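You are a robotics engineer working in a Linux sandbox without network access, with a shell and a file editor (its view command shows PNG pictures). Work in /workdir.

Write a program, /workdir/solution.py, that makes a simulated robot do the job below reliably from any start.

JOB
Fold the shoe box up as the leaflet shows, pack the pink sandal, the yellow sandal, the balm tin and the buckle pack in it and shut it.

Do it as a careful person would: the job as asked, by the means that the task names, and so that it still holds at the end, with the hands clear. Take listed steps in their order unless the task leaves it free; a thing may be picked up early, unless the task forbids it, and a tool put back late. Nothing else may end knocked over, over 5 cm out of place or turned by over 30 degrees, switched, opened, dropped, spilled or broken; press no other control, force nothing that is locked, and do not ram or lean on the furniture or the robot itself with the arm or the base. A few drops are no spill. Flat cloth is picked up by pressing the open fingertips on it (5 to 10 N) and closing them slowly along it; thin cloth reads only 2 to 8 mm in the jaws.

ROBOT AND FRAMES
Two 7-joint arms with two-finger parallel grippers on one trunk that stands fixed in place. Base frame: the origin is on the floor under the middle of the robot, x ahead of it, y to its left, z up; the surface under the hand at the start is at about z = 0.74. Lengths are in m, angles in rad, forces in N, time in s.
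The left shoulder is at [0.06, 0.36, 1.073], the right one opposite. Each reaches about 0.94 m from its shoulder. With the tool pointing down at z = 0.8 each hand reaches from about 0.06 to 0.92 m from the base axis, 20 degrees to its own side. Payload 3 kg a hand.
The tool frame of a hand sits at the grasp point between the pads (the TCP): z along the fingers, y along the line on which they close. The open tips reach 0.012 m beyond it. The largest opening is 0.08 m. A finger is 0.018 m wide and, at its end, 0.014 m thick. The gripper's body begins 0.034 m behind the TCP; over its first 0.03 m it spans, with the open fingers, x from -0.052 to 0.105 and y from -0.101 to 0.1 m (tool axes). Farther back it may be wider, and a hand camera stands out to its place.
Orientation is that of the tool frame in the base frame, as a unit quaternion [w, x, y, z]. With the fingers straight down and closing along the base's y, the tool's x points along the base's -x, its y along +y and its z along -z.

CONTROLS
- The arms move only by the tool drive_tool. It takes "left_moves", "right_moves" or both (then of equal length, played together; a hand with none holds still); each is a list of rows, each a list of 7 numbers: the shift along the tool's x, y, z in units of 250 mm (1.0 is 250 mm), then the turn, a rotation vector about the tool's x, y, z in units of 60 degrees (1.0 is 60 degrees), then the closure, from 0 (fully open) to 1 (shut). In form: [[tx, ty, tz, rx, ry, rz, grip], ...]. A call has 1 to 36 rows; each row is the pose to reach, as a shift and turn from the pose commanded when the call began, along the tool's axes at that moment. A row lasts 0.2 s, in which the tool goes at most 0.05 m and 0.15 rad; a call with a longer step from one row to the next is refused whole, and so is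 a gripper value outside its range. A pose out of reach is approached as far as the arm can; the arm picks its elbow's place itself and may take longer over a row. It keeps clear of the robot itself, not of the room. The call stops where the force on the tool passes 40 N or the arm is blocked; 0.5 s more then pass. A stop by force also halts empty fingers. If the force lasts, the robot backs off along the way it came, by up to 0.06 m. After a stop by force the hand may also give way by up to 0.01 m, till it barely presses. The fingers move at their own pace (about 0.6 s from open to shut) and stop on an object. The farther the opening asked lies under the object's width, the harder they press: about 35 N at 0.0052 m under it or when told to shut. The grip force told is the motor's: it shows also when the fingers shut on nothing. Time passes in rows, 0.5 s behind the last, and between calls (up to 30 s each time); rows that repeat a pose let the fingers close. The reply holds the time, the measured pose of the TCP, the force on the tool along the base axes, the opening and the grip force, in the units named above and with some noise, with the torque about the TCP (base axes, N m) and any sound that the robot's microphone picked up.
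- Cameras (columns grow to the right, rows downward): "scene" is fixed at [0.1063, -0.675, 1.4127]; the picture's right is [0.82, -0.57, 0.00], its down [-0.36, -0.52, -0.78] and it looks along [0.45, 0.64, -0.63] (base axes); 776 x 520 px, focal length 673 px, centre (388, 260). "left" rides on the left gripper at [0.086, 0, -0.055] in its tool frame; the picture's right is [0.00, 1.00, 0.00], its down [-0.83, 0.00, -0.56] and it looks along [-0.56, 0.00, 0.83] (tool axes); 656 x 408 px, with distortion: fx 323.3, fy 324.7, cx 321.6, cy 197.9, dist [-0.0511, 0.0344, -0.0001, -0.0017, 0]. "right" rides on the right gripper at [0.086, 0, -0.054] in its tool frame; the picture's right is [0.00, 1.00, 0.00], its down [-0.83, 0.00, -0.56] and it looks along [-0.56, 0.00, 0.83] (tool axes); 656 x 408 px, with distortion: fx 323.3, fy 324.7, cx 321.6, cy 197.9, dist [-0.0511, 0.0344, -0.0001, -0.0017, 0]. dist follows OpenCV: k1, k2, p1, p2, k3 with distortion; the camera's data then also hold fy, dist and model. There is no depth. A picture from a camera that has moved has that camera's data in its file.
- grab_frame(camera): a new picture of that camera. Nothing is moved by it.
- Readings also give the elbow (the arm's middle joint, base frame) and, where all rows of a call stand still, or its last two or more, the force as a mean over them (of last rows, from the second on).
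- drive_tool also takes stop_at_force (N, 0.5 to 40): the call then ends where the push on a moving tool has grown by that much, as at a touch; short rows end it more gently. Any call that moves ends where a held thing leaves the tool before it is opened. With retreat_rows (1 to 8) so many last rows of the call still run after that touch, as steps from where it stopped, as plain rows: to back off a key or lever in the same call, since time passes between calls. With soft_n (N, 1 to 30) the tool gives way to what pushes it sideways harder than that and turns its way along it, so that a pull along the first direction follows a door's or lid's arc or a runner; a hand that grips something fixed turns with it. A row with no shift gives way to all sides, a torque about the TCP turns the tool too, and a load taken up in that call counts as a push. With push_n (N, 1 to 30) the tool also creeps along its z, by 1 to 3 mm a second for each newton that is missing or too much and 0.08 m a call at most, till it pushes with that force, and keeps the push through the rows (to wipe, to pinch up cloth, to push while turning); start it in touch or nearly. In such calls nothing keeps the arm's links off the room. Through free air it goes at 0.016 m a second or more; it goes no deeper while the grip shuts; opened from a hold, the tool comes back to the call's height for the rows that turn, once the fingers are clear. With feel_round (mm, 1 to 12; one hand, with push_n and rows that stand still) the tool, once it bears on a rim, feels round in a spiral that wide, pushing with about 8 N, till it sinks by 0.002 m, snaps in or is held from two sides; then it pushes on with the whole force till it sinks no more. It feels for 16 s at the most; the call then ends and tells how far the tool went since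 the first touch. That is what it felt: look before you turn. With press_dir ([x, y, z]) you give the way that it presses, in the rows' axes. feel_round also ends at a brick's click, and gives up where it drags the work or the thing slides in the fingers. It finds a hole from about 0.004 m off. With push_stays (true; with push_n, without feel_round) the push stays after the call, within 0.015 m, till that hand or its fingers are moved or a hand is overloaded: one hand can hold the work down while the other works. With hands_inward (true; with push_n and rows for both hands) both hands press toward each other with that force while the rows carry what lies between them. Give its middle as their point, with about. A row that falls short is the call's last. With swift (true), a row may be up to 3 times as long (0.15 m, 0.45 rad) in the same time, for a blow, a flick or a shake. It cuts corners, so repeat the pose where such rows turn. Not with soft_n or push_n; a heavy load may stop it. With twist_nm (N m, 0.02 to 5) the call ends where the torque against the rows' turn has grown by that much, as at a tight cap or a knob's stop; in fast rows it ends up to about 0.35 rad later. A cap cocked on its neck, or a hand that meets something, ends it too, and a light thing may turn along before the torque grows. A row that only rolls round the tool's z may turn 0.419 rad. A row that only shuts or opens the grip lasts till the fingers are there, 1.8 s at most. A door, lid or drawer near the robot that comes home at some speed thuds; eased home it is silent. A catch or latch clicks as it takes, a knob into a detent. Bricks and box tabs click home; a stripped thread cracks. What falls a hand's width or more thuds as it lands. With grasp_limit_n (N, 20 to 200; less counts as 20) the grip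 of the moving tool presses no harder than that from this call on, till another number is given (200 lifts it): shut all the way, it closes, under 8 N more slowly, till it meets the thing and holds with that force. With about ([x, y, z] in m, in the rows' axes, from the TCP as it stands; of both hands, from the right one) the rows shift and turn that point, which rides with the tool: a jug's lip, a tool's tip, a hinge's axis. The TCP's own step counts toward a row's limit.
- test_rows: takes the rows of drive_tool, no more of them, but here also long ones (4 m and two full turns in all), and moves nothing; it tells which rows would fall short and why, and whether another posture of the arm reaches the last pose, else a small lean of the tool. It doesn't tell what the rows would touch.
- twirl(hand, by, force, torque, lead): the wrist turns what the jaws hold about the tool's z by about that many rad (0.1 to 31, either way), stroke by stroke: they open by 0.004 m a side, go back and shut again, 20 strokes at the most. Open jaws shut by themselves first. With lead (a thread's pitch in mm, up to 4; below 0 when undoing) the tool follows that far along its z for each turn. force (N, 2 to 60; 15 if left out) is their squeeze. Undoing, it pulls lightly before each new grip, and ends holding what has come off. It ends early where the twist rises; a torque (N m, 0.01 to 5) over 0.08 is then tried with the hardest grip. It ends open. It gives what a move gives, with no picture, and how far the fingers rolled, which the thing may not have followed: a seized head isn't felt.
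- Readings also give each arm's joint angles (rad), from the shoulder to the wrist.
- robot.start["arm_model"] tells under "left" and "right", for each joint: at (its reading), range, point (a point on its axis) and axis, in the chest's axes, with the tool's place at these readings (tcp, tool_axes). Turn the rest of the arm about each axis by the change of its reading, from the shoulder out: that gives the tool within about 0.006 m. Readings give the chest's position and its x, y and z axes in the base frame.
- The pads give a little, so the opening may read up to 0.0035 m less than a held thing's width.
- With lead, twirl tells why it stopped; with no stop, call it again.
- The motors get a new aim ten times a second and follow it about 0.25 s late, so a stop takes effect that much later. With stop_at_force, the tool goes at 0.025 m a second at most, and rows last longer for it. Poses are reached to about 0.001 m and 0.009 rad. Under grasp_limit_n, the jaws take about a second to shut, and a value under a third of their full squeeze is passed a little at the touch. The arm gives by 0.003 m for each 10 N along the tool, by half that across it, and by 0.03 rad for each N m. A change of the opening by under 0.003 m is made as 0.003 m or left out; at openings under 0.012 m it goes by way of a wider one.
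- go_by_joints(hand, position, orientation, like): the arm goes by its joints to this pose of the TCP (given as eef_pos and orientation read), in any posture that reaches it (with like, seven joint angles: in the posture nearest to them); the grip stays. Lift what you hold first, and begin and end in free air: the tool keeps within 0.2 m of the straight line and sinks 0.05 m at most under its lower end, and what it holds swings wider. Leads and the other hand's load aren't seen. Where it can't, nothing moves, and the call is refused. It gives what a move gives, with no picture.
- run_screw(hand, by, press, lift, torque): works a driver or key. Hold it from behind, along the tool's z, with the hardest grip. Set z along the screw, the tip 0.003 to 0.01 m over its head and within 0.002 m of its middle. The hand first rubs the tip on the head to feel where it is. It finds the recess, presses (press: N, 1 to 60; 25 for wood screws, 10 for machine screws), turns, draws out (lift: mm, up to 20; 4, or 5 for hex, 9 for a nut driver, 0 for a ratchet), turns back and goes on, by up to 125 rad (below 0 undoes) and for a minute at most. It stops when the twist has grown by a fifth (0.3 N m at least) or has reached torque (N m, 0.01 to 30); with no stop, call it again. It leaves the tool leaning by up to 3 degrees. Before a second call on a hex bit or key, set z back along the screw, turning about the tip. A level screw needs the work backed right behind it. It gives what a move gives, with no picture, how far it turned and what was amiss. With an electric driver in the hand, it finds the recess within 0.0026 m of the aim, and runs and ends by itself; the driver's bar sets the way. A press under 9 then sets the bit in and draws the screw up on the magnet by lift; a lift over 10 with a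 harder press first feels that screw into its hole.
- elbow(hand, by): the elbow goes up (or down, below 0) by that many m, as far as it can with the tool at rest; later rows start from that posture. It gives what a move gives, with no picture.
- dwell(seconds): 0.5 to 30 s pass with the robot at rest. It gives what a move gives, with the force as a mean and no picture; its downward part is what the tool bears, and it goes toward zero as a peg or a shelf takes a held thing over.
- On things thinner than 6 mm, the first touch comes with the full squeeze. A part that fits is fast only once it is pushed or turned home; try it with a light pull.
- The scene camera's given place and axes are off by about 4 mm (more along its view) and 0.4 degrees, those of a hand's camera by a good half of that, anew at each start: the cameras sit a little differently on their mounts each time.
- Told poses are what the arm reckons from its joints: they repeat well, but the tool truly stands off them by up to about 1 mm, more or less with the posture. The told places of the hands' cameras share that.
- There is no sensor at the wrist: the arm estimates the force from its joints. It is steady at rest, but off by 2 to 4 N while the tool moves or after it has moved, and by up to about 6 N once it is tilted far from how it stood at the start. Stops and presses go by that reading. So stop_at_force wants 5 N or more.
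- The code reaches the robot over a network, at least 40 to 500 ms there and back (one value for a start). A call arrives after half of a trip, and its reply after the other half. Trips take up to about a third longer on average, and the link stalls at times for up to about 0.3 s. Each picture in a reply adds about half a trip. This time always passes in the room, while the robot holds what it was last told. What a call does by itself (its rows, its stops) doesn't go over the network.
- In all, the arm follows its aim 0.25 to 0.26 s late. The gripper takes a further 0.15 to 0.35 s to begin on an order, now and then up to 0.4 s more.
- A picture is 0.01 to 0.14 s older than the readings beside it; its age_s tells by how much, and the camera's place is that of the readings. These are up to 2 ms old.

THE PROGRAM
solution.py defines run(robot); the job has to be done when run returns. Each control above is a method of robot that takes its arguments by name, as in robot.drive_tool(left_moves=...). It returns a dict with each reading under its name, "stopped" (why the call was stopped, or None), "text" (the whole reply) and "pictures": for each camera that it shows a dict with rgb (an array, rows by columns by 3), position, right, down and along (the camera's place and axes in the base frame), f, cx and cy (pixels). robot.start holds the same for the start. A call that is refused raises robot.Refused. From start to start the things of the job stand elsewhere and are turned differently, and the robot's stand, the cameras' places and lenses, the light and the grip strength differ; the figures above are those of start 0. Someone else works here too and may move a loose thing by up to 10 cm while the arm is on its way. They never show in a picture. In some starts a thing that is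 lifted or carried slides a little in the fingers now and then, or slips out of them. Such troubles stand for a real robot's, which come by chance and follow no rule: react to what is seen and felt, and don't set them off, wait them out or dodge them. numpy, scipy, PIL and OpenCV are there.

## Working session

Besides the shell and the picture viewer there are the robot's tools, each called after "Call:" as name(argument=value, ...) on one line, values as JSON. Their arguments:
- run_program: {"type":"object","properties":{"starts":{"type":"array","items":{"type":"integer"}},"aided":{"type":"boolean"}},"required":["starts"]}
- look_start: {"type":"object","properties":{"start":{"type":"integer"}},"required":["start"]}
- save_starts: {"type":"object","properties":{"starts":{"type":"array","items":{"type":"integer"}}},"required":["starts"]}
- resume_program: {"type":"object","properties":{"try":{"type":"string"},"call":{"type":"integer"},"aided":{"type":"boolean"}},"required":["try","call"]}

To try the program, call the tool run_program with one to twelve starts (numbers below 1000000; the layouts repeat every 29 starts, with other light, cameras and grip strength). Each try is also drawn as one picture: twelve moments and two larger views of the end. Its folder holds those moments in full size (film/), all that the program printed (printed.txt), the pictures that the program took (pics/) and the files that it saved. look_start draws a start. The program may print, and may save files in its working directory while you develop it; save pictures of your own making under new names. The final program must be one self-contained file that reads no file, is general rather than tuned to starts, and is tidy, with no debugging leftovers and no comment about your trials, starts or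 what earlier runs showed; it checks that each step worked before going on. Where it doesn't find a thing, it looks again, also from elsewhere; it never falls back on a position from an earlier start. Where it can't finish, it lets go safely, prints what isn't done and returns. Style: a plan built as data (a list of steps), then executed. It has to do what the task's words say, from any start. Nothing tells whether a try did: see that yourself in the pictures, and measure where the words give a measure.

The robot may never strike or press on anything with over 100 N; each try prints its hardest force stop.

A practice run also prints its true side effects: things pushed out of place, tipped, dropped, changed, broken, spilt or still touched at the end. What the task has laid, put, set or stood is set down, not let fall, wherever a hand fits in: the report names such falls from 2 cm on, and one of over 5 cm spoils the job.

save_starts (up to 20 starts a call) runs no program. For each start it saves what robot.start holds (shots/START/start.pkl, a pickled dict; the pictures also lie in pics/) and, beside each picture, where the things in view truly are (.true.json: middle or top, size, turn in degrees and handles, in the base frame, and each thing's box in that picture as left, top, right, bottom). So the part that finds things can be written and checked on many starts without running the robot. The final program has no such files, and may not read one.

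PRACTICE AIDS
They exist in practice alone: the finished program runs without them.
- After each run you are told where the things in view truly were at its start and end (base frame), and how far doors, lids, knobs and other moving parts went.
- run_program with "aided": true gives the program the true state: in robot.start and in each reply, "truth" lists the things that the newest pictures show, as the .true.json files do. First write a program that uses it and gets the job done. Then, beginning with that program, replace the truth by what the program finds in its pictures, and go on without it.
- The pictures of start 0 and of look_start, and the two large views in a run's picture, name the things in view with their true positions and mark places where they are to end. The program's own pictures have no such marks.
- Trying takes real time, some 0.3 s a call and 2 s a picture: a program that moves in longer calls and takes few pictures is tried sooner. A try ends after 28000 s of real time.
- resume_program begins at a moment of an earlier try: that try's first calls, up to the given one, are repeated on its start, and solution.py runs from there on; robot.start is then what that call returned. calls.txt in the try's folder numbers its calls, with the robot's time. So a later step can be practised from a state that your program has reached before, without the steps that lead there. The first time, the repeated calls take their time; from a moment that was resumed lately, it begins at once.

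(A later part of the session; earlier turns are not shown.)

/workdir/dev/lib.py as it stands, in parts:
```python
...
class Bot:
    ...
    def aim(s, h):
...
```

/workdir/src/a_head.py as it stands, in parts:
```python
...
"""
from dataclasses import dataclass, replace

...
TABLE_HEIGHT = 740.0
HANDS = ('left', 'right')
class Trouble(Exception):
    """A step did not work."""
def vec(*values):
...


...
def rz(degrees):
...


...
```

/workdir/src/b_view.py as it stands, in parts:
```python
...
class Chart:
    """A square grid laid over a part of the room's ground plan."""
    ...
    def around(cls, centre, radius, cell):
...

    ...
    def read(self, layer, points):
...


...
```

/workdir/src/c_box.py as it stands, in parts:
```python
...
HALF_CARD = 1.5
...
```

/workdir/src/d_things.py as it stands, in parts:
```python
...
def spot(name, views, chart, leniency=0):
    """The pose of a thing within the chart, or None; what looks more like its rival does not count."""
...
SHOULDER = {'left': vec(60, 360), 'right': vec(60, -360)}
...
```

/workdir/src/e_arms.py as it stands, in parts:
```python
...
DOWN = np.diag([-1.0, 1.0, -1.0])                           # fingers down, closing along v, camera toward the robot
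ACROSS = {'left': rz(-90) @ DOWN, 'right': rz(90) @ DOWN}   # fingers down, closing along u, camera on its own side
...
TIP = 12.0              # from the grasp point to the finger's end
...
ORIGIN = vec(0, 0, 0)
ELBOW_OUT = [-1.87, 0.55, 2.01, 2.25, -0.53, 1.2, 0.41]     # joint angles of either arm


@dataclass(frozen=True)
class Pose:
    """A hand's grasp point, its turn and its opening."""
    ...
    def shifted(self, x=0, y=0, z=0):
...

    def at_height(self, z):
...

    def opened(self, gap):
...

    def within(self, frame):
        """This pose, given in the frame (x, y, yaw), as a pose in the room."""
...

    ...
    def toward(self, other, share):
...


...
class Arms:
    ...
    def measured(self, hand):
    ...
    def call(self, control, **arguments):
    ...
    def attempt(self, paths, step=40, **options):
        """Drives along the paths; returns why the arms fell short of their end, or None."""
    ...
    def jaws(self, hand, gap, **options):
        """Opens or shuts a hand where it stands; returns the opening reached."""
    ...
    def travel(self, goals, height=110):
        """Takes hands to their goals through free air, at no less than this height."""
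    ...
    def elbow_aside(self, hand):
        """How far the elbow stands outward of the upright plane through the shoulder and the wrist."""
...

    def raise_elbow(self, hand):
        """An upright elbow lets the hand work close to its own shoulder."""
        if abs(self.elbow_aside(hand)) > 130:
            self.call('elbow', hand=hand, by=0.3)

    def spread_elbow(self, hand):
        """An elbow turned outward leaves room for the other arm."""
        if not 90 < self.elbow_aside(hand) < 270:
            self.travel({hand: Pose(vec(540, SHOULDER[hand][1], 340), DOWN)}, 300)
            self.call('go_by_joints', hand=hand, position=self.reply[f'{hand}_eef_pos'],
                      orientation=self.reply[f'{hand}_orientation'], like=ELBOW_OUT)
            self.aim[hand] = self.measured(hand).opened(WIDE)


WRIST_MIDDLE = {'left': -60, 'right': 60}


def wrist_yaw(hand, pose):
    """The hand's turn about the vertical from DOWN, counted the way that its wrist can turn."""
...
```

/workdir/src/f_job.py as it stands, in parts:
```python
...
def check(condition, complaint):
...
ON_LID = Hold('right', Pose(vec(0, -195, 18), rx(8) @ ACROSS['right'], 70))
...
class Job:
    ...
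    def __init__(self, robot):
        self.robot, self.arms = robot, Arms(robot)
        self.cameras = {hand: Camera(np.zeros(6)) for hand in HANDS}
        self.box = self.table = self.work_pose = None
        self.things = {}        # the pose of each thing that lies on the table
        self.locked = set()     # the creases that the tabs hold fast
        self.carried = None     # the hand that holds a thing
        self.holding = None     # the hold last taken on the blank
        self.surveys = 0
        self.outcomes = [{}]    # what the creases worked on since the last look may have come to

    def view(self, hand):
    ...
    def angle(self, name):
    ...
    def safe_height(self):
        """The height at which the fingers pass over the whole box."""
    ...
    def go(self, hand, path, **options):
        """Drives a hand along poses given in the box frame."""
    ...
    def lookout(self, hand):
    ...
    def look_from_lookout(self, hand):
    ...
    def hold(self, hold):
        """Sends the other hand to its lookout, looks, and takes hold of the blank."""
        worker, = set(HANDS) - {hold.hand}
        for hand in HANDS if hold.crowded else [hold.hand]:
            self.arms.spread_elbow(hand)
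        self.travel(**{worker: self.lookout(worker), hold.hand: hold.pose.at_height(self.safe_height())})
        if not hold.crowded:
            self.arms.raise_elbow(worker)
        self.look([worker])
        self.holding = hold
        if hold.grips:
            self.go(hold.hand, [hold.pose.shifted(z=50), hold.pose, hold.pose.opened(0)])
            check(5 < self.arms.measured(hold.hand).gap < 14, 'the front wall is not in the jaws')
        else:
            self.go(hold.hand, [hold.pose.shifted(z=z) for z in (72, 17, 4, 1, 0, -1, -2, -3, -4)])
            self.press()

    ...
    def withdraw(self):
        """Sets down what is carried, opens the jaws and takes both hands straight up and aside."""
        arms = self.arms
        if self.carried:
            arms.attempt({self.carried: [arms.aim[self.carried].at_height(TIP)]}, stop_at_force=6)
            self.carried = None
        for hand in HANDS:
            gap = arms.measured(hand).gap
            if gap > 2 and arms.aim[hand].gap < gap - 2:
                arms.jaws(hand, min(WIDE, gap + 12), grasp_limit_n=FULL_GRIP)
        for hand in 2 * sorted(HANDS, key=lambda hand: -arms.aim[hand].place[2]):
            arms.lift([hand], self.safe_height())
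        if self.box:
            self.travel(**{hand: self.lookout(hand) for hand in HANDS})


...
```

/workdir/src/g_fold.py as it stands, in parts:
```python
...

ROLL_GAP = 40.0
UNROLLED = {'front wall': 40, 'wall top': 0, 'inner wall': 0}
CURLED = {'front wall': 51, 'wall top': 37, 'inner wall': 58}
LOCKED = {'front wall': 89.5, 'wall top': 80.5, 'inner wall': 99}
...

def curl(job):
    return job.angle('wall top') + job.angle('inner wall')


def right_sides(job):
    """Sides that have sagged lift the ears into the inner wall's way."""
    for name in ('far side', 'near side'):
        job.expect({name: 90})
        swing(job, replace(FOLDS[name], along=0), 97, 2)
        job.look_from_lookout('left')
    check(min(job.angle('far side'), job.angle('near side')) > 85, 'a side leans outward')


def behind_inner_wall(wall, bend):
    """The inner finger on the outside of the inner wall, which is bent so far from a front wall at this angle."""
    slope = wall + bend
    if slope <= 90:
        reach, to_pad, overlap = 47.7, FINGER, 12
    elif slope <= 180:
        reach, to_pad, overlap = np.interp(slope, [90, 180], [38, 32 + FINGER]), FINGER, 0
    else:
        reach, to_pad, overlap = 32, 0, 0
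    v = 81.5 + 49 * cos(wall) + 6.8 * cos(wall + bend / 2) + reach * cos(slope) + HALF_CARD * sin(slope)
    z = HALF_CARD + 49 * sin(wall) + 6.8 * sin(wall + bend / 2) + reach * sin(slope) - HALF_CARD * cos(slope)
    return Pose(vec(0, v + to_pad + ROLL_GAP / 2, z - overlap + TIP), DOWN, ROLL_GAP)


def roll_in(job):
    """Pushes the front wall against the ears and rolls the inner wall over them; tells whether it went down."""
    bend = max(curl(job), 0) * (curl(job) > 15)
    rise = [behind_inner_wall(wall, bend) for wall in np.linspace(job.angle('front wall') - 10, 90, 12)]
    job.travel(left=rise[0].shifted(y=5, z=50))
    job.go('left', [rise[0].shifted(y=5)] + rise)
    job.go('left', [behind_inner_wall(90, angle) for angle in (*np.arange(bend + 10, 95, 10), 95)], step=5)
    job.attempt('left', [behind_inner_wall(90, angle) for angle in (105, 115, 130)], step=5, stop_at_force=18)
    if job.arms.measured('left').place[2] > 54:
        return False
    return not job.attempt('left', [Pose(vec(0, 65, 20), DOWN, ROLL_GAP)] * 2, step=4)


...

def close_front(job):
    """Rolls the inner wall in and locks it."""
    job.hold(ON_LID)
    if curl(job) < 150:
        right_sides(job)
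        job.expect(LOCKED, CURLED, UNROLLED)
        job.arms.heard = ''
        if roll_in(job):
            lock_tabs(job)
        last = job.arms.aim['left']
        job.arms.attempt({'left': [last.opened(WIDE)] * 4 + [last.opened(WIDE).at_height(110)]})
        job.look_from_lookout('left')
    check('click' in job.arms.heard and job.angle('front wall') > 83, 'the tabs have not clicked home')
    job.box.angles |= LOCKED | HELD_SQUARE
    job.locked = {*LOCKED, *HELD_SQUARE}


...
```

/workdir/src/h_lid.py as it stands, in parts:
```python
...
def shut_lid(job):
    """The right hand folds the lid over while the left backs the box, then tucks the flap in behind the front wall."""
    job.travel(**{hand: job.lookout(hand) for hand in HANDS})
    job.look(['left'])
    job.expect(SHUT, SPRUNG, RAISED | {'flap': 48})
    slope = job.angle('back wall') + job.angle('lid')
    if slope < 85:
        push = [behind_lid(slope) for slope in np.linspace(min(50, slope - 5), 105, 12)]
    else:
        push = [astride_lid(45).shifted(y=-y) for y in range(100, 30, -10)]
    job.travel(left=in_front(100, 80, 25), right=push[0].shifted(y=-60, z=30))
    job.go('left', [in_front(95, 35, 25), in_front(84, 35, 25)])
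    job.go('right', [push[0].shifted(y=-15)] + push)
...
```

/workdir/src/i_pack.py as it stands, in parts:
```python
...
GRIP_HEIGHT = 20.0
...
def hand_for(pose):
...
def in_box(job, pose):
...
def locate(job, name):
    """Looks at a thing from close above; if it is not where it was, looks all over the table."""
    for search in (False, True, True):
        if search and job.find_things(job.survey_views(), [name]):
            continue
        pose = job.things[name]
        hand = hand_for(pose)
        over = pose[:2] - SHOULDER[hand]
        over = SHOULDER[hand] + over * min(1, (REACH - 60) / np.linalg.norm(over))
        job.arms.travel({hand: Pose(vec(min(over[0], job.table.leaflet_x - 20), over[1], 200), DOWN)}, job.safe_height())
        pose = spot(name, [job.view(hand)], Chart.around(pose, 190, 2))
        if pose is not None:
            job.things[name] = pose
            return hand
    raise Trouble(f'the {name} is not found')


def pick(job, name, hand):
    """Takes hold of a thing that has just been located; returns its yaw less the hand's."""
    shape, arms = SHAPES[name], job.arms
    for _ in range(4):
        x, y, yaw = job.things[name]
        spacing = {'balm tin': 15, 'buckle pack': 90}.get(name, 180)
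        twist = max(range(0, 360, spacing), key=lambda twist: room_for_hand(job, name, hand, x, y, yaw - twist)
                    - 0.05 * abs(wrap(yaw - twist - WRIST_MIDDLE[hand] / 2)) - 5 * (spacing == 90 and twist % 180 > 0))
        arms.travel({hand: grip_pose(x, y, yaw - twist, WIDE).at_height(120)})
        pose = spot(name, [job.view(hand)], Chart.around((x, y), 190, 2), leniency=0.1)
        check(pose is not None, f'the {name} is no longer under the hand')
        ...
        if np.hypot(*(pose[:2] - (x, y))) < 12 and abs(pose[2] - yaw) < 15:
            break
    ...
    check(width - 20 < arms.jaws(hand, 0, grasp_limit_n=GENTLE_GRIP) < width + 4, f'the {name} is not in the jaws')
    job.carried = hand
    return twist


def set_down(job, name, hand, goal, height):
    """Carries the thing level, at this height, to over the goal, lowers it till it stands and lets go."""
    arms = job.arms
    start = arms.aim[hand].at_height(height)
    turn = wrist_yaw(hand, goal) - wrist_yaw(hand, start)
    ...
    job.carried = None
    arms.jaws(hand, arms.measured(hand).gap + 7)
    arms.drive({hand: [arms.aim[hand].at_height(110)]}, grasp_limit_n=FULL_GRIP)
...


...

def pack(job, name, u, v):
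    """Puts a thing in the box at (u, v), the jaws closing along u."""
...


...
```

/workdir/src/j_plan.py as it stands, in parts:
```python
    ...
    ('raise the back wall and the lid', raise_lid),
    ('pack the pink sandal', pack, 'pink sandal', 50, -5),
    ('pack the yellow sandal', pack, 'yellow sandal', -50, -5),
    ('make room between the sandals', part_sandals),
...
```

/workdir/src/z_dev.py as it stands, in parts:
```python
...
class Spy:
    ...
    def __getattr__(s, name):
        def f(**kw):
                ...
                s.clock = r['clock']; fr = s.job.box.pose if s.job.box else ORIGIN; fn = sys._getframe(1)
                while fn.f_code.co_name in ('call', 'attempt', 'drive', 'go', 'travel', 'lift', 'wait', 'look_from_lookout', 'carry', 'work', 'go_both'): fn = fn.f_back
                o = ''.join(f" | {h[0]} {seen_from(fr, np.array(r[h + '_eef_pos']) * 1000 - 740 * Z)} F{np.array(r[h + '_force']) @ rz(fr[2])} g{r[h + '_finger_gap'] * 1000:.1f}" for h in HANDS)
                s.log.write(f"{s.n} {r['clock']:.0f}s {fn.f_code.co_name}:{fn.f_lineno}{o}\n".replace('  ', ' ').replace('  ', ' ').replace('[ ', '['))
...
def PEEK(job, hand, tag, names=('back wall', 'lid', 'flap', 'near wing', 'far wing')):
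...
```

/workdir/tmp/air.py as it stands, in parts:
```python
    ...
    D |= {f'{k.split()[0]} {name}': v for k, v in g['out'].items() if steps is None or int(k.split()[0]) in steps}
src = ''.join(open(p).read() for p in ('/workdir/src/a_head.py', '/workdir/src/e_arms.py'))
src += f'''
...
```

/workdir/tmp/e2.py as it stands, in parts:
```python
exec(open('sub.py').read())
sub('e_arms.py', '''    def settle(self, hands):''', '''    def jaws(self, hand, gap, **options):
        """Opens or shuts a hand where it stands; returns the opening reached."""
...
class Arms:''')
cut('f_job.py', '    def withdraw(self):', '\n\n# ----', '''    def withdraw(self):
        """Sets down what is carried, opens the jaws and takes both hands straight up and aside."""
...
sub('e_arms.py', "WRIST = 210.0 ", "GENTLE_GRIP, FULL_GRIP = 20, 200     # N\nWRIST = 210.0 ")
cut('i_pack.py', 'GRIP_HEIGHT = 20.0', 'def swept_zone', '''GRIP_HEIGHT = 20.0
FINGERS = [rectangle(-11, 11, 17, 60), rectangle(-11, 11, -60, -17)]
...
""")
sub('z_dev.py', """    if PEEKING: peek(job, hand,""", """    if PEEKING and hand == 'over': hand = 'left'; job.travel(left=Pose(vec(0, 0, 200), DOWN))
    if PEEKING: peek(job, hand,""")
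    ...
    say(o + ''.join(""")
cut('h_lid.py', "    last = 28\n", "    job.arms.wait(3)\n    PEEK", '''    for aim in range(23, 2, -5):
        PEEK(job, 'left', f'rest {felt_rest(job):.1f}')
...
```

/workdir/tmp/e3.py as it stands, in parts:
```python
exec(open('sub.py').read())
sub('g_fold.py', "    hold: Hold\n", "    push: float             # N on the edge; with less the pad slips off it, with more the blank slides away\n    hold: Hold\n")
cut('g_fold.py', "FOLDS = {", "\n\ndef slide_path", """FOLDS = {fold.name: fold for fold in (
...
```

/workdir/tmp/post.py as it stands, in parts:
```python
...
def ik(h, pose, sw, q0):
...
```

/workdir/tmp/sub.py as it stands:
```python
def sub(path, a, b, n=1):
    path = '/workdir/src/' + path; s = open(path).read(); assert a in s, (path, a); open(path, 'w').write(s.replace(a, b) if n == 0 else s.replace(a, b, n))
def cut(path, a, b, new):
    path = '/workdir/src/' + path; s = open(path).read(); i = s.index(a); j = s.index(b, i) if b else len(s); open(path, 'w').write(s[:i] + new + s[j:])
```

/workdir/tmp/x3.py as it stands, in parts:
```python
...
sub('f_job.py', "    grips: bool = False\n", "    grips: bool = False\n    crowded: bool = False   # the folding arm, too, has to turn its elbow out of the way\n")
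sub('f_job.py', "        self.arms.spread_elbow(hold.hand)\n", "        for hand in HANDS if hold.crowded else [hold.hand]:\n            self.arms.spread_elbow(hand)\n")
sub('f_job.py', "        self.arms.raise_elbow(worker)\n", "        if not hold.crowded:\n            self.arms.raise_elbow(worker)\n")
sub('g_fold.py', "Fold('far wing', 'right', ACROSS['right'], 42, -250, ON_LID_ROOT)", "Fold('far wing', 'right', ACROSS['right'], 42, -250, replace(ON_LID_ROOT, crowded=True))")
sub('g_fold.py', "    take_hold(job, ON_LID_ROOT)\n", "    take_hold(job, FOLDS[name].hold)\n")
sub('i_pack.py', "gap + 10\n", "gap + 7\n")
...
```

```bash
cd /workdir/tmp; cat > e.py <<'EOF'
from sub import *
# roll
sub('g_fold.py', 'ROLL_GAP = 40.0', 'ROLL_GAP = 46.0')
sub('g_fold.py', "reach, to_pad, overlap = 32, 0, 0", "reach, to_pad, overlap = np.interp(slope, [193, 200, 210], [32, 38, 40]), 0, 0")
sub('g_fold.py', "for angle in (105, 115, 130)]", "for angle in (103, 110, 120, 130)]")
sub('g_fold.py', "Pose(vec(0, 65, 20), DOWN, ROLL_GAP)", "Pose(vec(0, 68, 20), DOWN, ROLL_GAP)")
sub('g_fold.py', "CURLED = {'front wall': 51, 'wall top': 37, 'inner wall': 58}", "CURLED = {'front wall': 51, 'wall top': 37, 'inner wall': 30}")
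cut('g_fold.py', 'def curl(job)', 'def right_sides', '')
sub('g_fold.py', "    bend = max(curl(job), 0) * (curl(job) > 15)\n", "    curl = job.angle('wall top') + job.angle('inner wall')\n    bend = curl if curl > 15 else 0\n")
sub('g_fold.py', '''def close_front(job):
    """Rolls the inner wall in and locks it."""
    job.hold(ON_LID)
    if curl(job) < 150:
''', '''def is_locked(job):
    return 'click' in job.arms.heard and job.angle('front wall') > 83


def close_front(job):
    """Rolls the inner wall in and locks it."""
    job.hold(ON_LID)
    if not is_locked(job):
''')
sub('g_fold.py', "check('click' in job.arms.heard and job.angle('front wall') > 83,", "check(is_locked(job),")
# postures
sub('e_arms.py', "ELBOW_OUT = [-1.87, 0.55, 2.01, 2.25, -0.53, 1.2, 0.41]     # joint angles of either arm\n",
 "ELBOW_OUT = [-1.87, 0.55, 2.01, 2.25, -0.53, 1.2, 0.41]     # joint angles of either arm\nELBOW_UP = [0.0, -0.1, 0.0, 2.25, 0.0, 1.0, 0.0]\n")
cut('e_arms.py', '    def raise_elbow', '\n\nWRIST_MIDDLE', '''    def raise_elbow(self, hand):
        """An upright elbow, on an upper arm that is not wound round, lets the hand work close to its own shoulder."""
        if abs(self.elbow_aside(hand)) > 130 or abs(self.reply[f'{hand}_joint angles'][2]) > 1.7:
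            self.take_posture(hand, ELBOW_UP)

    def spread_elbow(self, hand):
        """An elbow turned outward leaves room for the other arm."""
        if not 90 < self.elbow_aside(hand) < 270 or self.reply[f'{hand}_joint angles'][1] < 0:
            self.take_posture(hand, ELBOW_OUT)

    def take_posture(self, hand, joints):
        """Takes the hand up and to its own side, with the arm in the posture nearest to these joint angles."""
        home = Pose(vec(540, SHOULDER[hand][1], 340), DOWN)
        with suppress(Trouble):
            self.travel({hand: home}, 300)
        self.call('go_by_joints', hand=hand, position=list((home.place + TABLE_HEIGHT * Z) / 1000), orientation=[0, 0, 1, 0], like=joints)
        self.aim[hand] = self.measured(hand).opened(self.aim[hand].gap)
''')
sub('a_head.py', 'from dataclasses', 'from contextlib import suppress\nfrom dataclasses')
sub('f_job.py', '''        for hand in HANDS if hold.crowded else [hold.hand]:
            self.arms.spread_elbow(hand)
        self.travel(**{worker: self.lookout(worker), hold.hand: hold.pose.at_height(self.safe_height())})
        if not hold.crowded:
            self.arms.raise_elbow(worker)
''', '''        self.arms.spread_elbow(hold.hand)
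        (self.arms.spread_elbow if hold.crowded else self.arms.raise_elbow)(worker)
        self.travel(**{worker: self.lookout(worker), hold.hand: hold.pose.at_height(self.safe_height())})
''')
sub('f_job.py', "        self.carried = None     # the hand that holds a thing", "        self.carried = None     # the hand that holds a thing, and the pose in which it took it")
sub('f_job.py', '''        """Sets down what is carried, opens the jaws and takes both hands straight up and aside."""
        arms = self.arms
        if self.carried:
            arms.attempt({self.carried: [arms.aim[self.carried].at_height(TIP)]}, stop_at_force=6)
            self.carried = None
''', '''        """Puts back what is carried, opens the jaws and takes both hands straight up and aside."""
        arms = self.arms
        if self.carried:
            (hand, taken), self.carried = self.carried, None
            arms.attempt({hand: level_way(hand, arms.aim[hand], taken, max(arms.aim[hand].place[2], taken.place[2] + 20))}, step=25)
            arms.attempt({hand: [arms.aim[hand].at_height(taken.place[2] - 1.5)]}, stop_at_force=7)
''')
sub('f_job.py', '''        if self.box:
            self.travel(**{hand: self.lookout(hand) for hand in HANDS})
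''', '''        for hand in HANDS:
            arms.raise_elbow(hand)
        if self.box:
            self.travel(**{hand: self.lookout(hand) for hand in HANDS})
''')
open('/workdir/src/e_arms.py', 'a').write('''

def level_way(hand, start, goal, height):
    """The way of a hand that carries a thing at this height, without tipping it, to just over the goal."""
    start, over = start.at_height(height), goal.at_height(height)
    turn = wrist_yaw(hand, goal) - wrist_yaw(hand, start)
    way = [replace(start.toward(over, share), turn=rz(share * turn) @ start.turn, gap=0) for share in (0, 0.5, 1)]
    return way + [way[-1].at_height(goal.place[2] + 18)]
''')
sub('i_pack.py', "    job.carried = hand\n", "    job.carried = hand, arms.aim[hand]\n")
cut('i_pack.py', "    start = arms.aim[hand].at_height(height)", "    arms.jaws(hand, arms.measured(hand).gap + 7)", '''
    def carry(path, **options):
        failure = arms.attempt({hand: path}, **options)
        if 'left the tool' in (failure or '') or arms.measured(hand).gap < 12:
            job.carried = None
            raise Trouble(f'the {name} has slipped out of the jaws')
        return failure

    failure = carry(level_way(hand, arms.aim[hand], goal, height), step=25)
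    check(not failure, failure)
    carry([arms.aim[hand].at_height(goal.place[2] - 1.5)], step=4, stop_at_force=7)
    check(arms.aim[hand].place[2] < goal.place[2] + 12, f'the {name} has met something on its way down')
    job.carried = None
''')
sub('i_pack.py', "        hand = hand_for(pose)\n", "        hand = hand_for(pose)\n        job.arms.raise_elbow(hand)\n")
cut('i_pack.py', "def pack(job", None, '''def lies_in_box(job, name):
    """Looks into the box for a thing."""
    job.travel(right=job.lookout('right'))
    job.travel(left=Pose(vec(20, 0, job.safe_height()), DOWN))
    pose = spot(name, [job.view('left')], Chart.around(job.box.pose, 190, 2), leniency=0.2)
    return pose is not None and in_box(job, pose)


def pack(job, name, u, v):
    """Puts a thing in the box at (u, v), the jaws closing along u."""
    if name in job.handled and lies_in_box(job, name):
        del job.things[name]
        return
    job.look_from_lookout('left')
    hand = locate(job, name)
    job.handled.add(name)
    pick(job, name, hand)
    if hand == 'right':
        job.travel(left=job.lookout('left').shifted(y=110))
    goal = Pose(vec(u, v, GRIP_HEIGHT + 2 * HALF_CARD), ACROSS[hand], 0).within(job.box.pose)
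    set_down(job, name, hand, goal, job.safe_height() + 15 if hand == 'right' else 105)
    check(lies_in_box(job, name), f'the {name} is not seen in the box')
    PEEK(job, 'left', 'over ' + name, ())
    del job.things[name]


def part_sandals(job):
    """Opens the jaws between the sandals, which makes room for the small things; the fingertips pin the box meanwhile."""
    job.look_from_lookout('left')
    between = Pose(vec(0, -5, TIP + 2 * HALF_CARD), ACROSS['left'], 0)
    job.travel(left=between.at_height(100))
    job.go('left', [between.shifted(z=z) for z in (25, 8, 3, 1, 0, -1, -2)], step=20)
    job.go('left', [between.shifted(z=-2).opened(gap) for gap in (*range(10, 58, 6), 58, 58, 58, 58)])
    job.go('left', [between.shifted(z=3).opened(gap) for gap in (58, 40, 40, 40)] + [between.opened(40).at_height(110)])
    PEEK(job, 'left', 'parted', ())
''')
sub('f_job.py', "        self.locked = set() ", "        self.handled = set()    # the things that a hand has gone for in order to pack them\n        self.locked = set() ")
sub('j_plan.py', "'yellow sandal', -50, -5)", "'yellow sandal', -48, -3)"); sub('j_plan.py', "'pink sandal', 50, -5)", "'pink sandal', 48, -5)")
sub('h_lid.py', '''then tucks the flap in behind the front wall."""
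''', '''then tucks the flap in behind the front wall."""
    for hand in HANDS:
        job.arms.raise_elbow(hand)
''')
sub('h_lid.py', "> 174,", "> 176,")
sub('z_dev.py', """g{r[h + '_finger_gap'] * 1000:.1f}" for h in HANDS)""", """g{r[h + '_finger_gap'] * 1000:.1f}" for h in HANDS) + ' | q' + ' '.join(str(np.array(r[h + '_joint angles'])) for h in HANDS)""")
EOF
python3 e.py; cd ..; python3 - <<'EOF'
exec(open('/workdir/tmp/post.py').read().split("if __name__")[0])
for h in HANDS: print(ik(h, Pose(vec(540, SHOULDER[h][1], 340), DOWN), 0, np.array([0, .1, 0, 2.2, 0, 1, 0.])))
print(Rotation.from_matrix(DOWN).as_quat())
EOF
```

```text
(array([-0.  , -0.21,  0.  ,  2.28,  0.  ,  1.07, -0.  ]), np.float64(2.9606867980185543e-26))
(array([-0.  , -0.21, -0.  ,  2.28,  0.  ,  1.07, -0.  ]), np.float64(1.0156457292030267e-27))
[0. 1. 0. 0.]
```

```bash
cd /workdir/tmp; cat > e.py <<'EOF'
from sub import *
cut('i_pack.py', "def pack(job", "def part_sandals", '''def put_in_box(job, name, u, v):
    """Puts a thing in the box at (u, v), the jaws closing along u."""
    job.look_from_lookout('left')
    hand = locate(job, name)
    check(not in_box(job, job.things[name]), f'the {name} is over the box, but not seen lying in it')
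    pick(job, name, hand)
    if hand == 'right':
        job.travel(left=job.lookout('left').shifted(y=110))
    goal = Pose(vec(u, v, GRIP_HEIGHT + 2 * HALF_CARD), ACROSS[hand], 0).within(job.box.pose)
    set_down(job, name, hand, goal, job.safe_height() + 15 if hand == 'right' else 105)


def pack(job, name, u, v):
    """Packs a thing, unless an earlier attempt has left it in the box."""
    if name not in job.handled or not lies_in_box(job, name):
        job.handled.add(name)
        put_in_box(job, name, u, v)
        check(lies_in_box(job, name), f'the {name} is not seen in the box')
    PEEK(job, 'left', 'over ' + name, ())
    del job.things[name]


''')
sub('i_pack.py', "Pose(vec(20, 0, job.safe_height()), DOWN)", "Pose(vec(-25, 0, job.safe_height()), DOWN)")
sub('e_arms.py', "ELBOW_UP = [0.0, -0.1, 0.0, 2.25, 0.0, 1.0, 0.0]", "ELBOW_UP = [0.0, -0.21, 0.0, 2.28, 0.0, 1.07, 0.0]")
sub('e_arms.py', "position=list((home.place + TABLE_HEIGHT * Z) / 1000), orientation=[0, 0, 1, 0], like=joints)", "position=((home.place + TABLE_HEIGHT * Z) / 1000).tolist(),\n                  orientation=[0.0, 0.0, 1.0, 0.0], like=joints)")
sub('z_dev.py', "'carry', 'work', 'go_both')", "'carry', 'work', 'go_both', 'jaws')")
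EOF
python3 e.py; cd ..; ./build.py peek=1; python3 -m pyflakes solution.py 2>/dev/null | head
```

```text
(no output)
```

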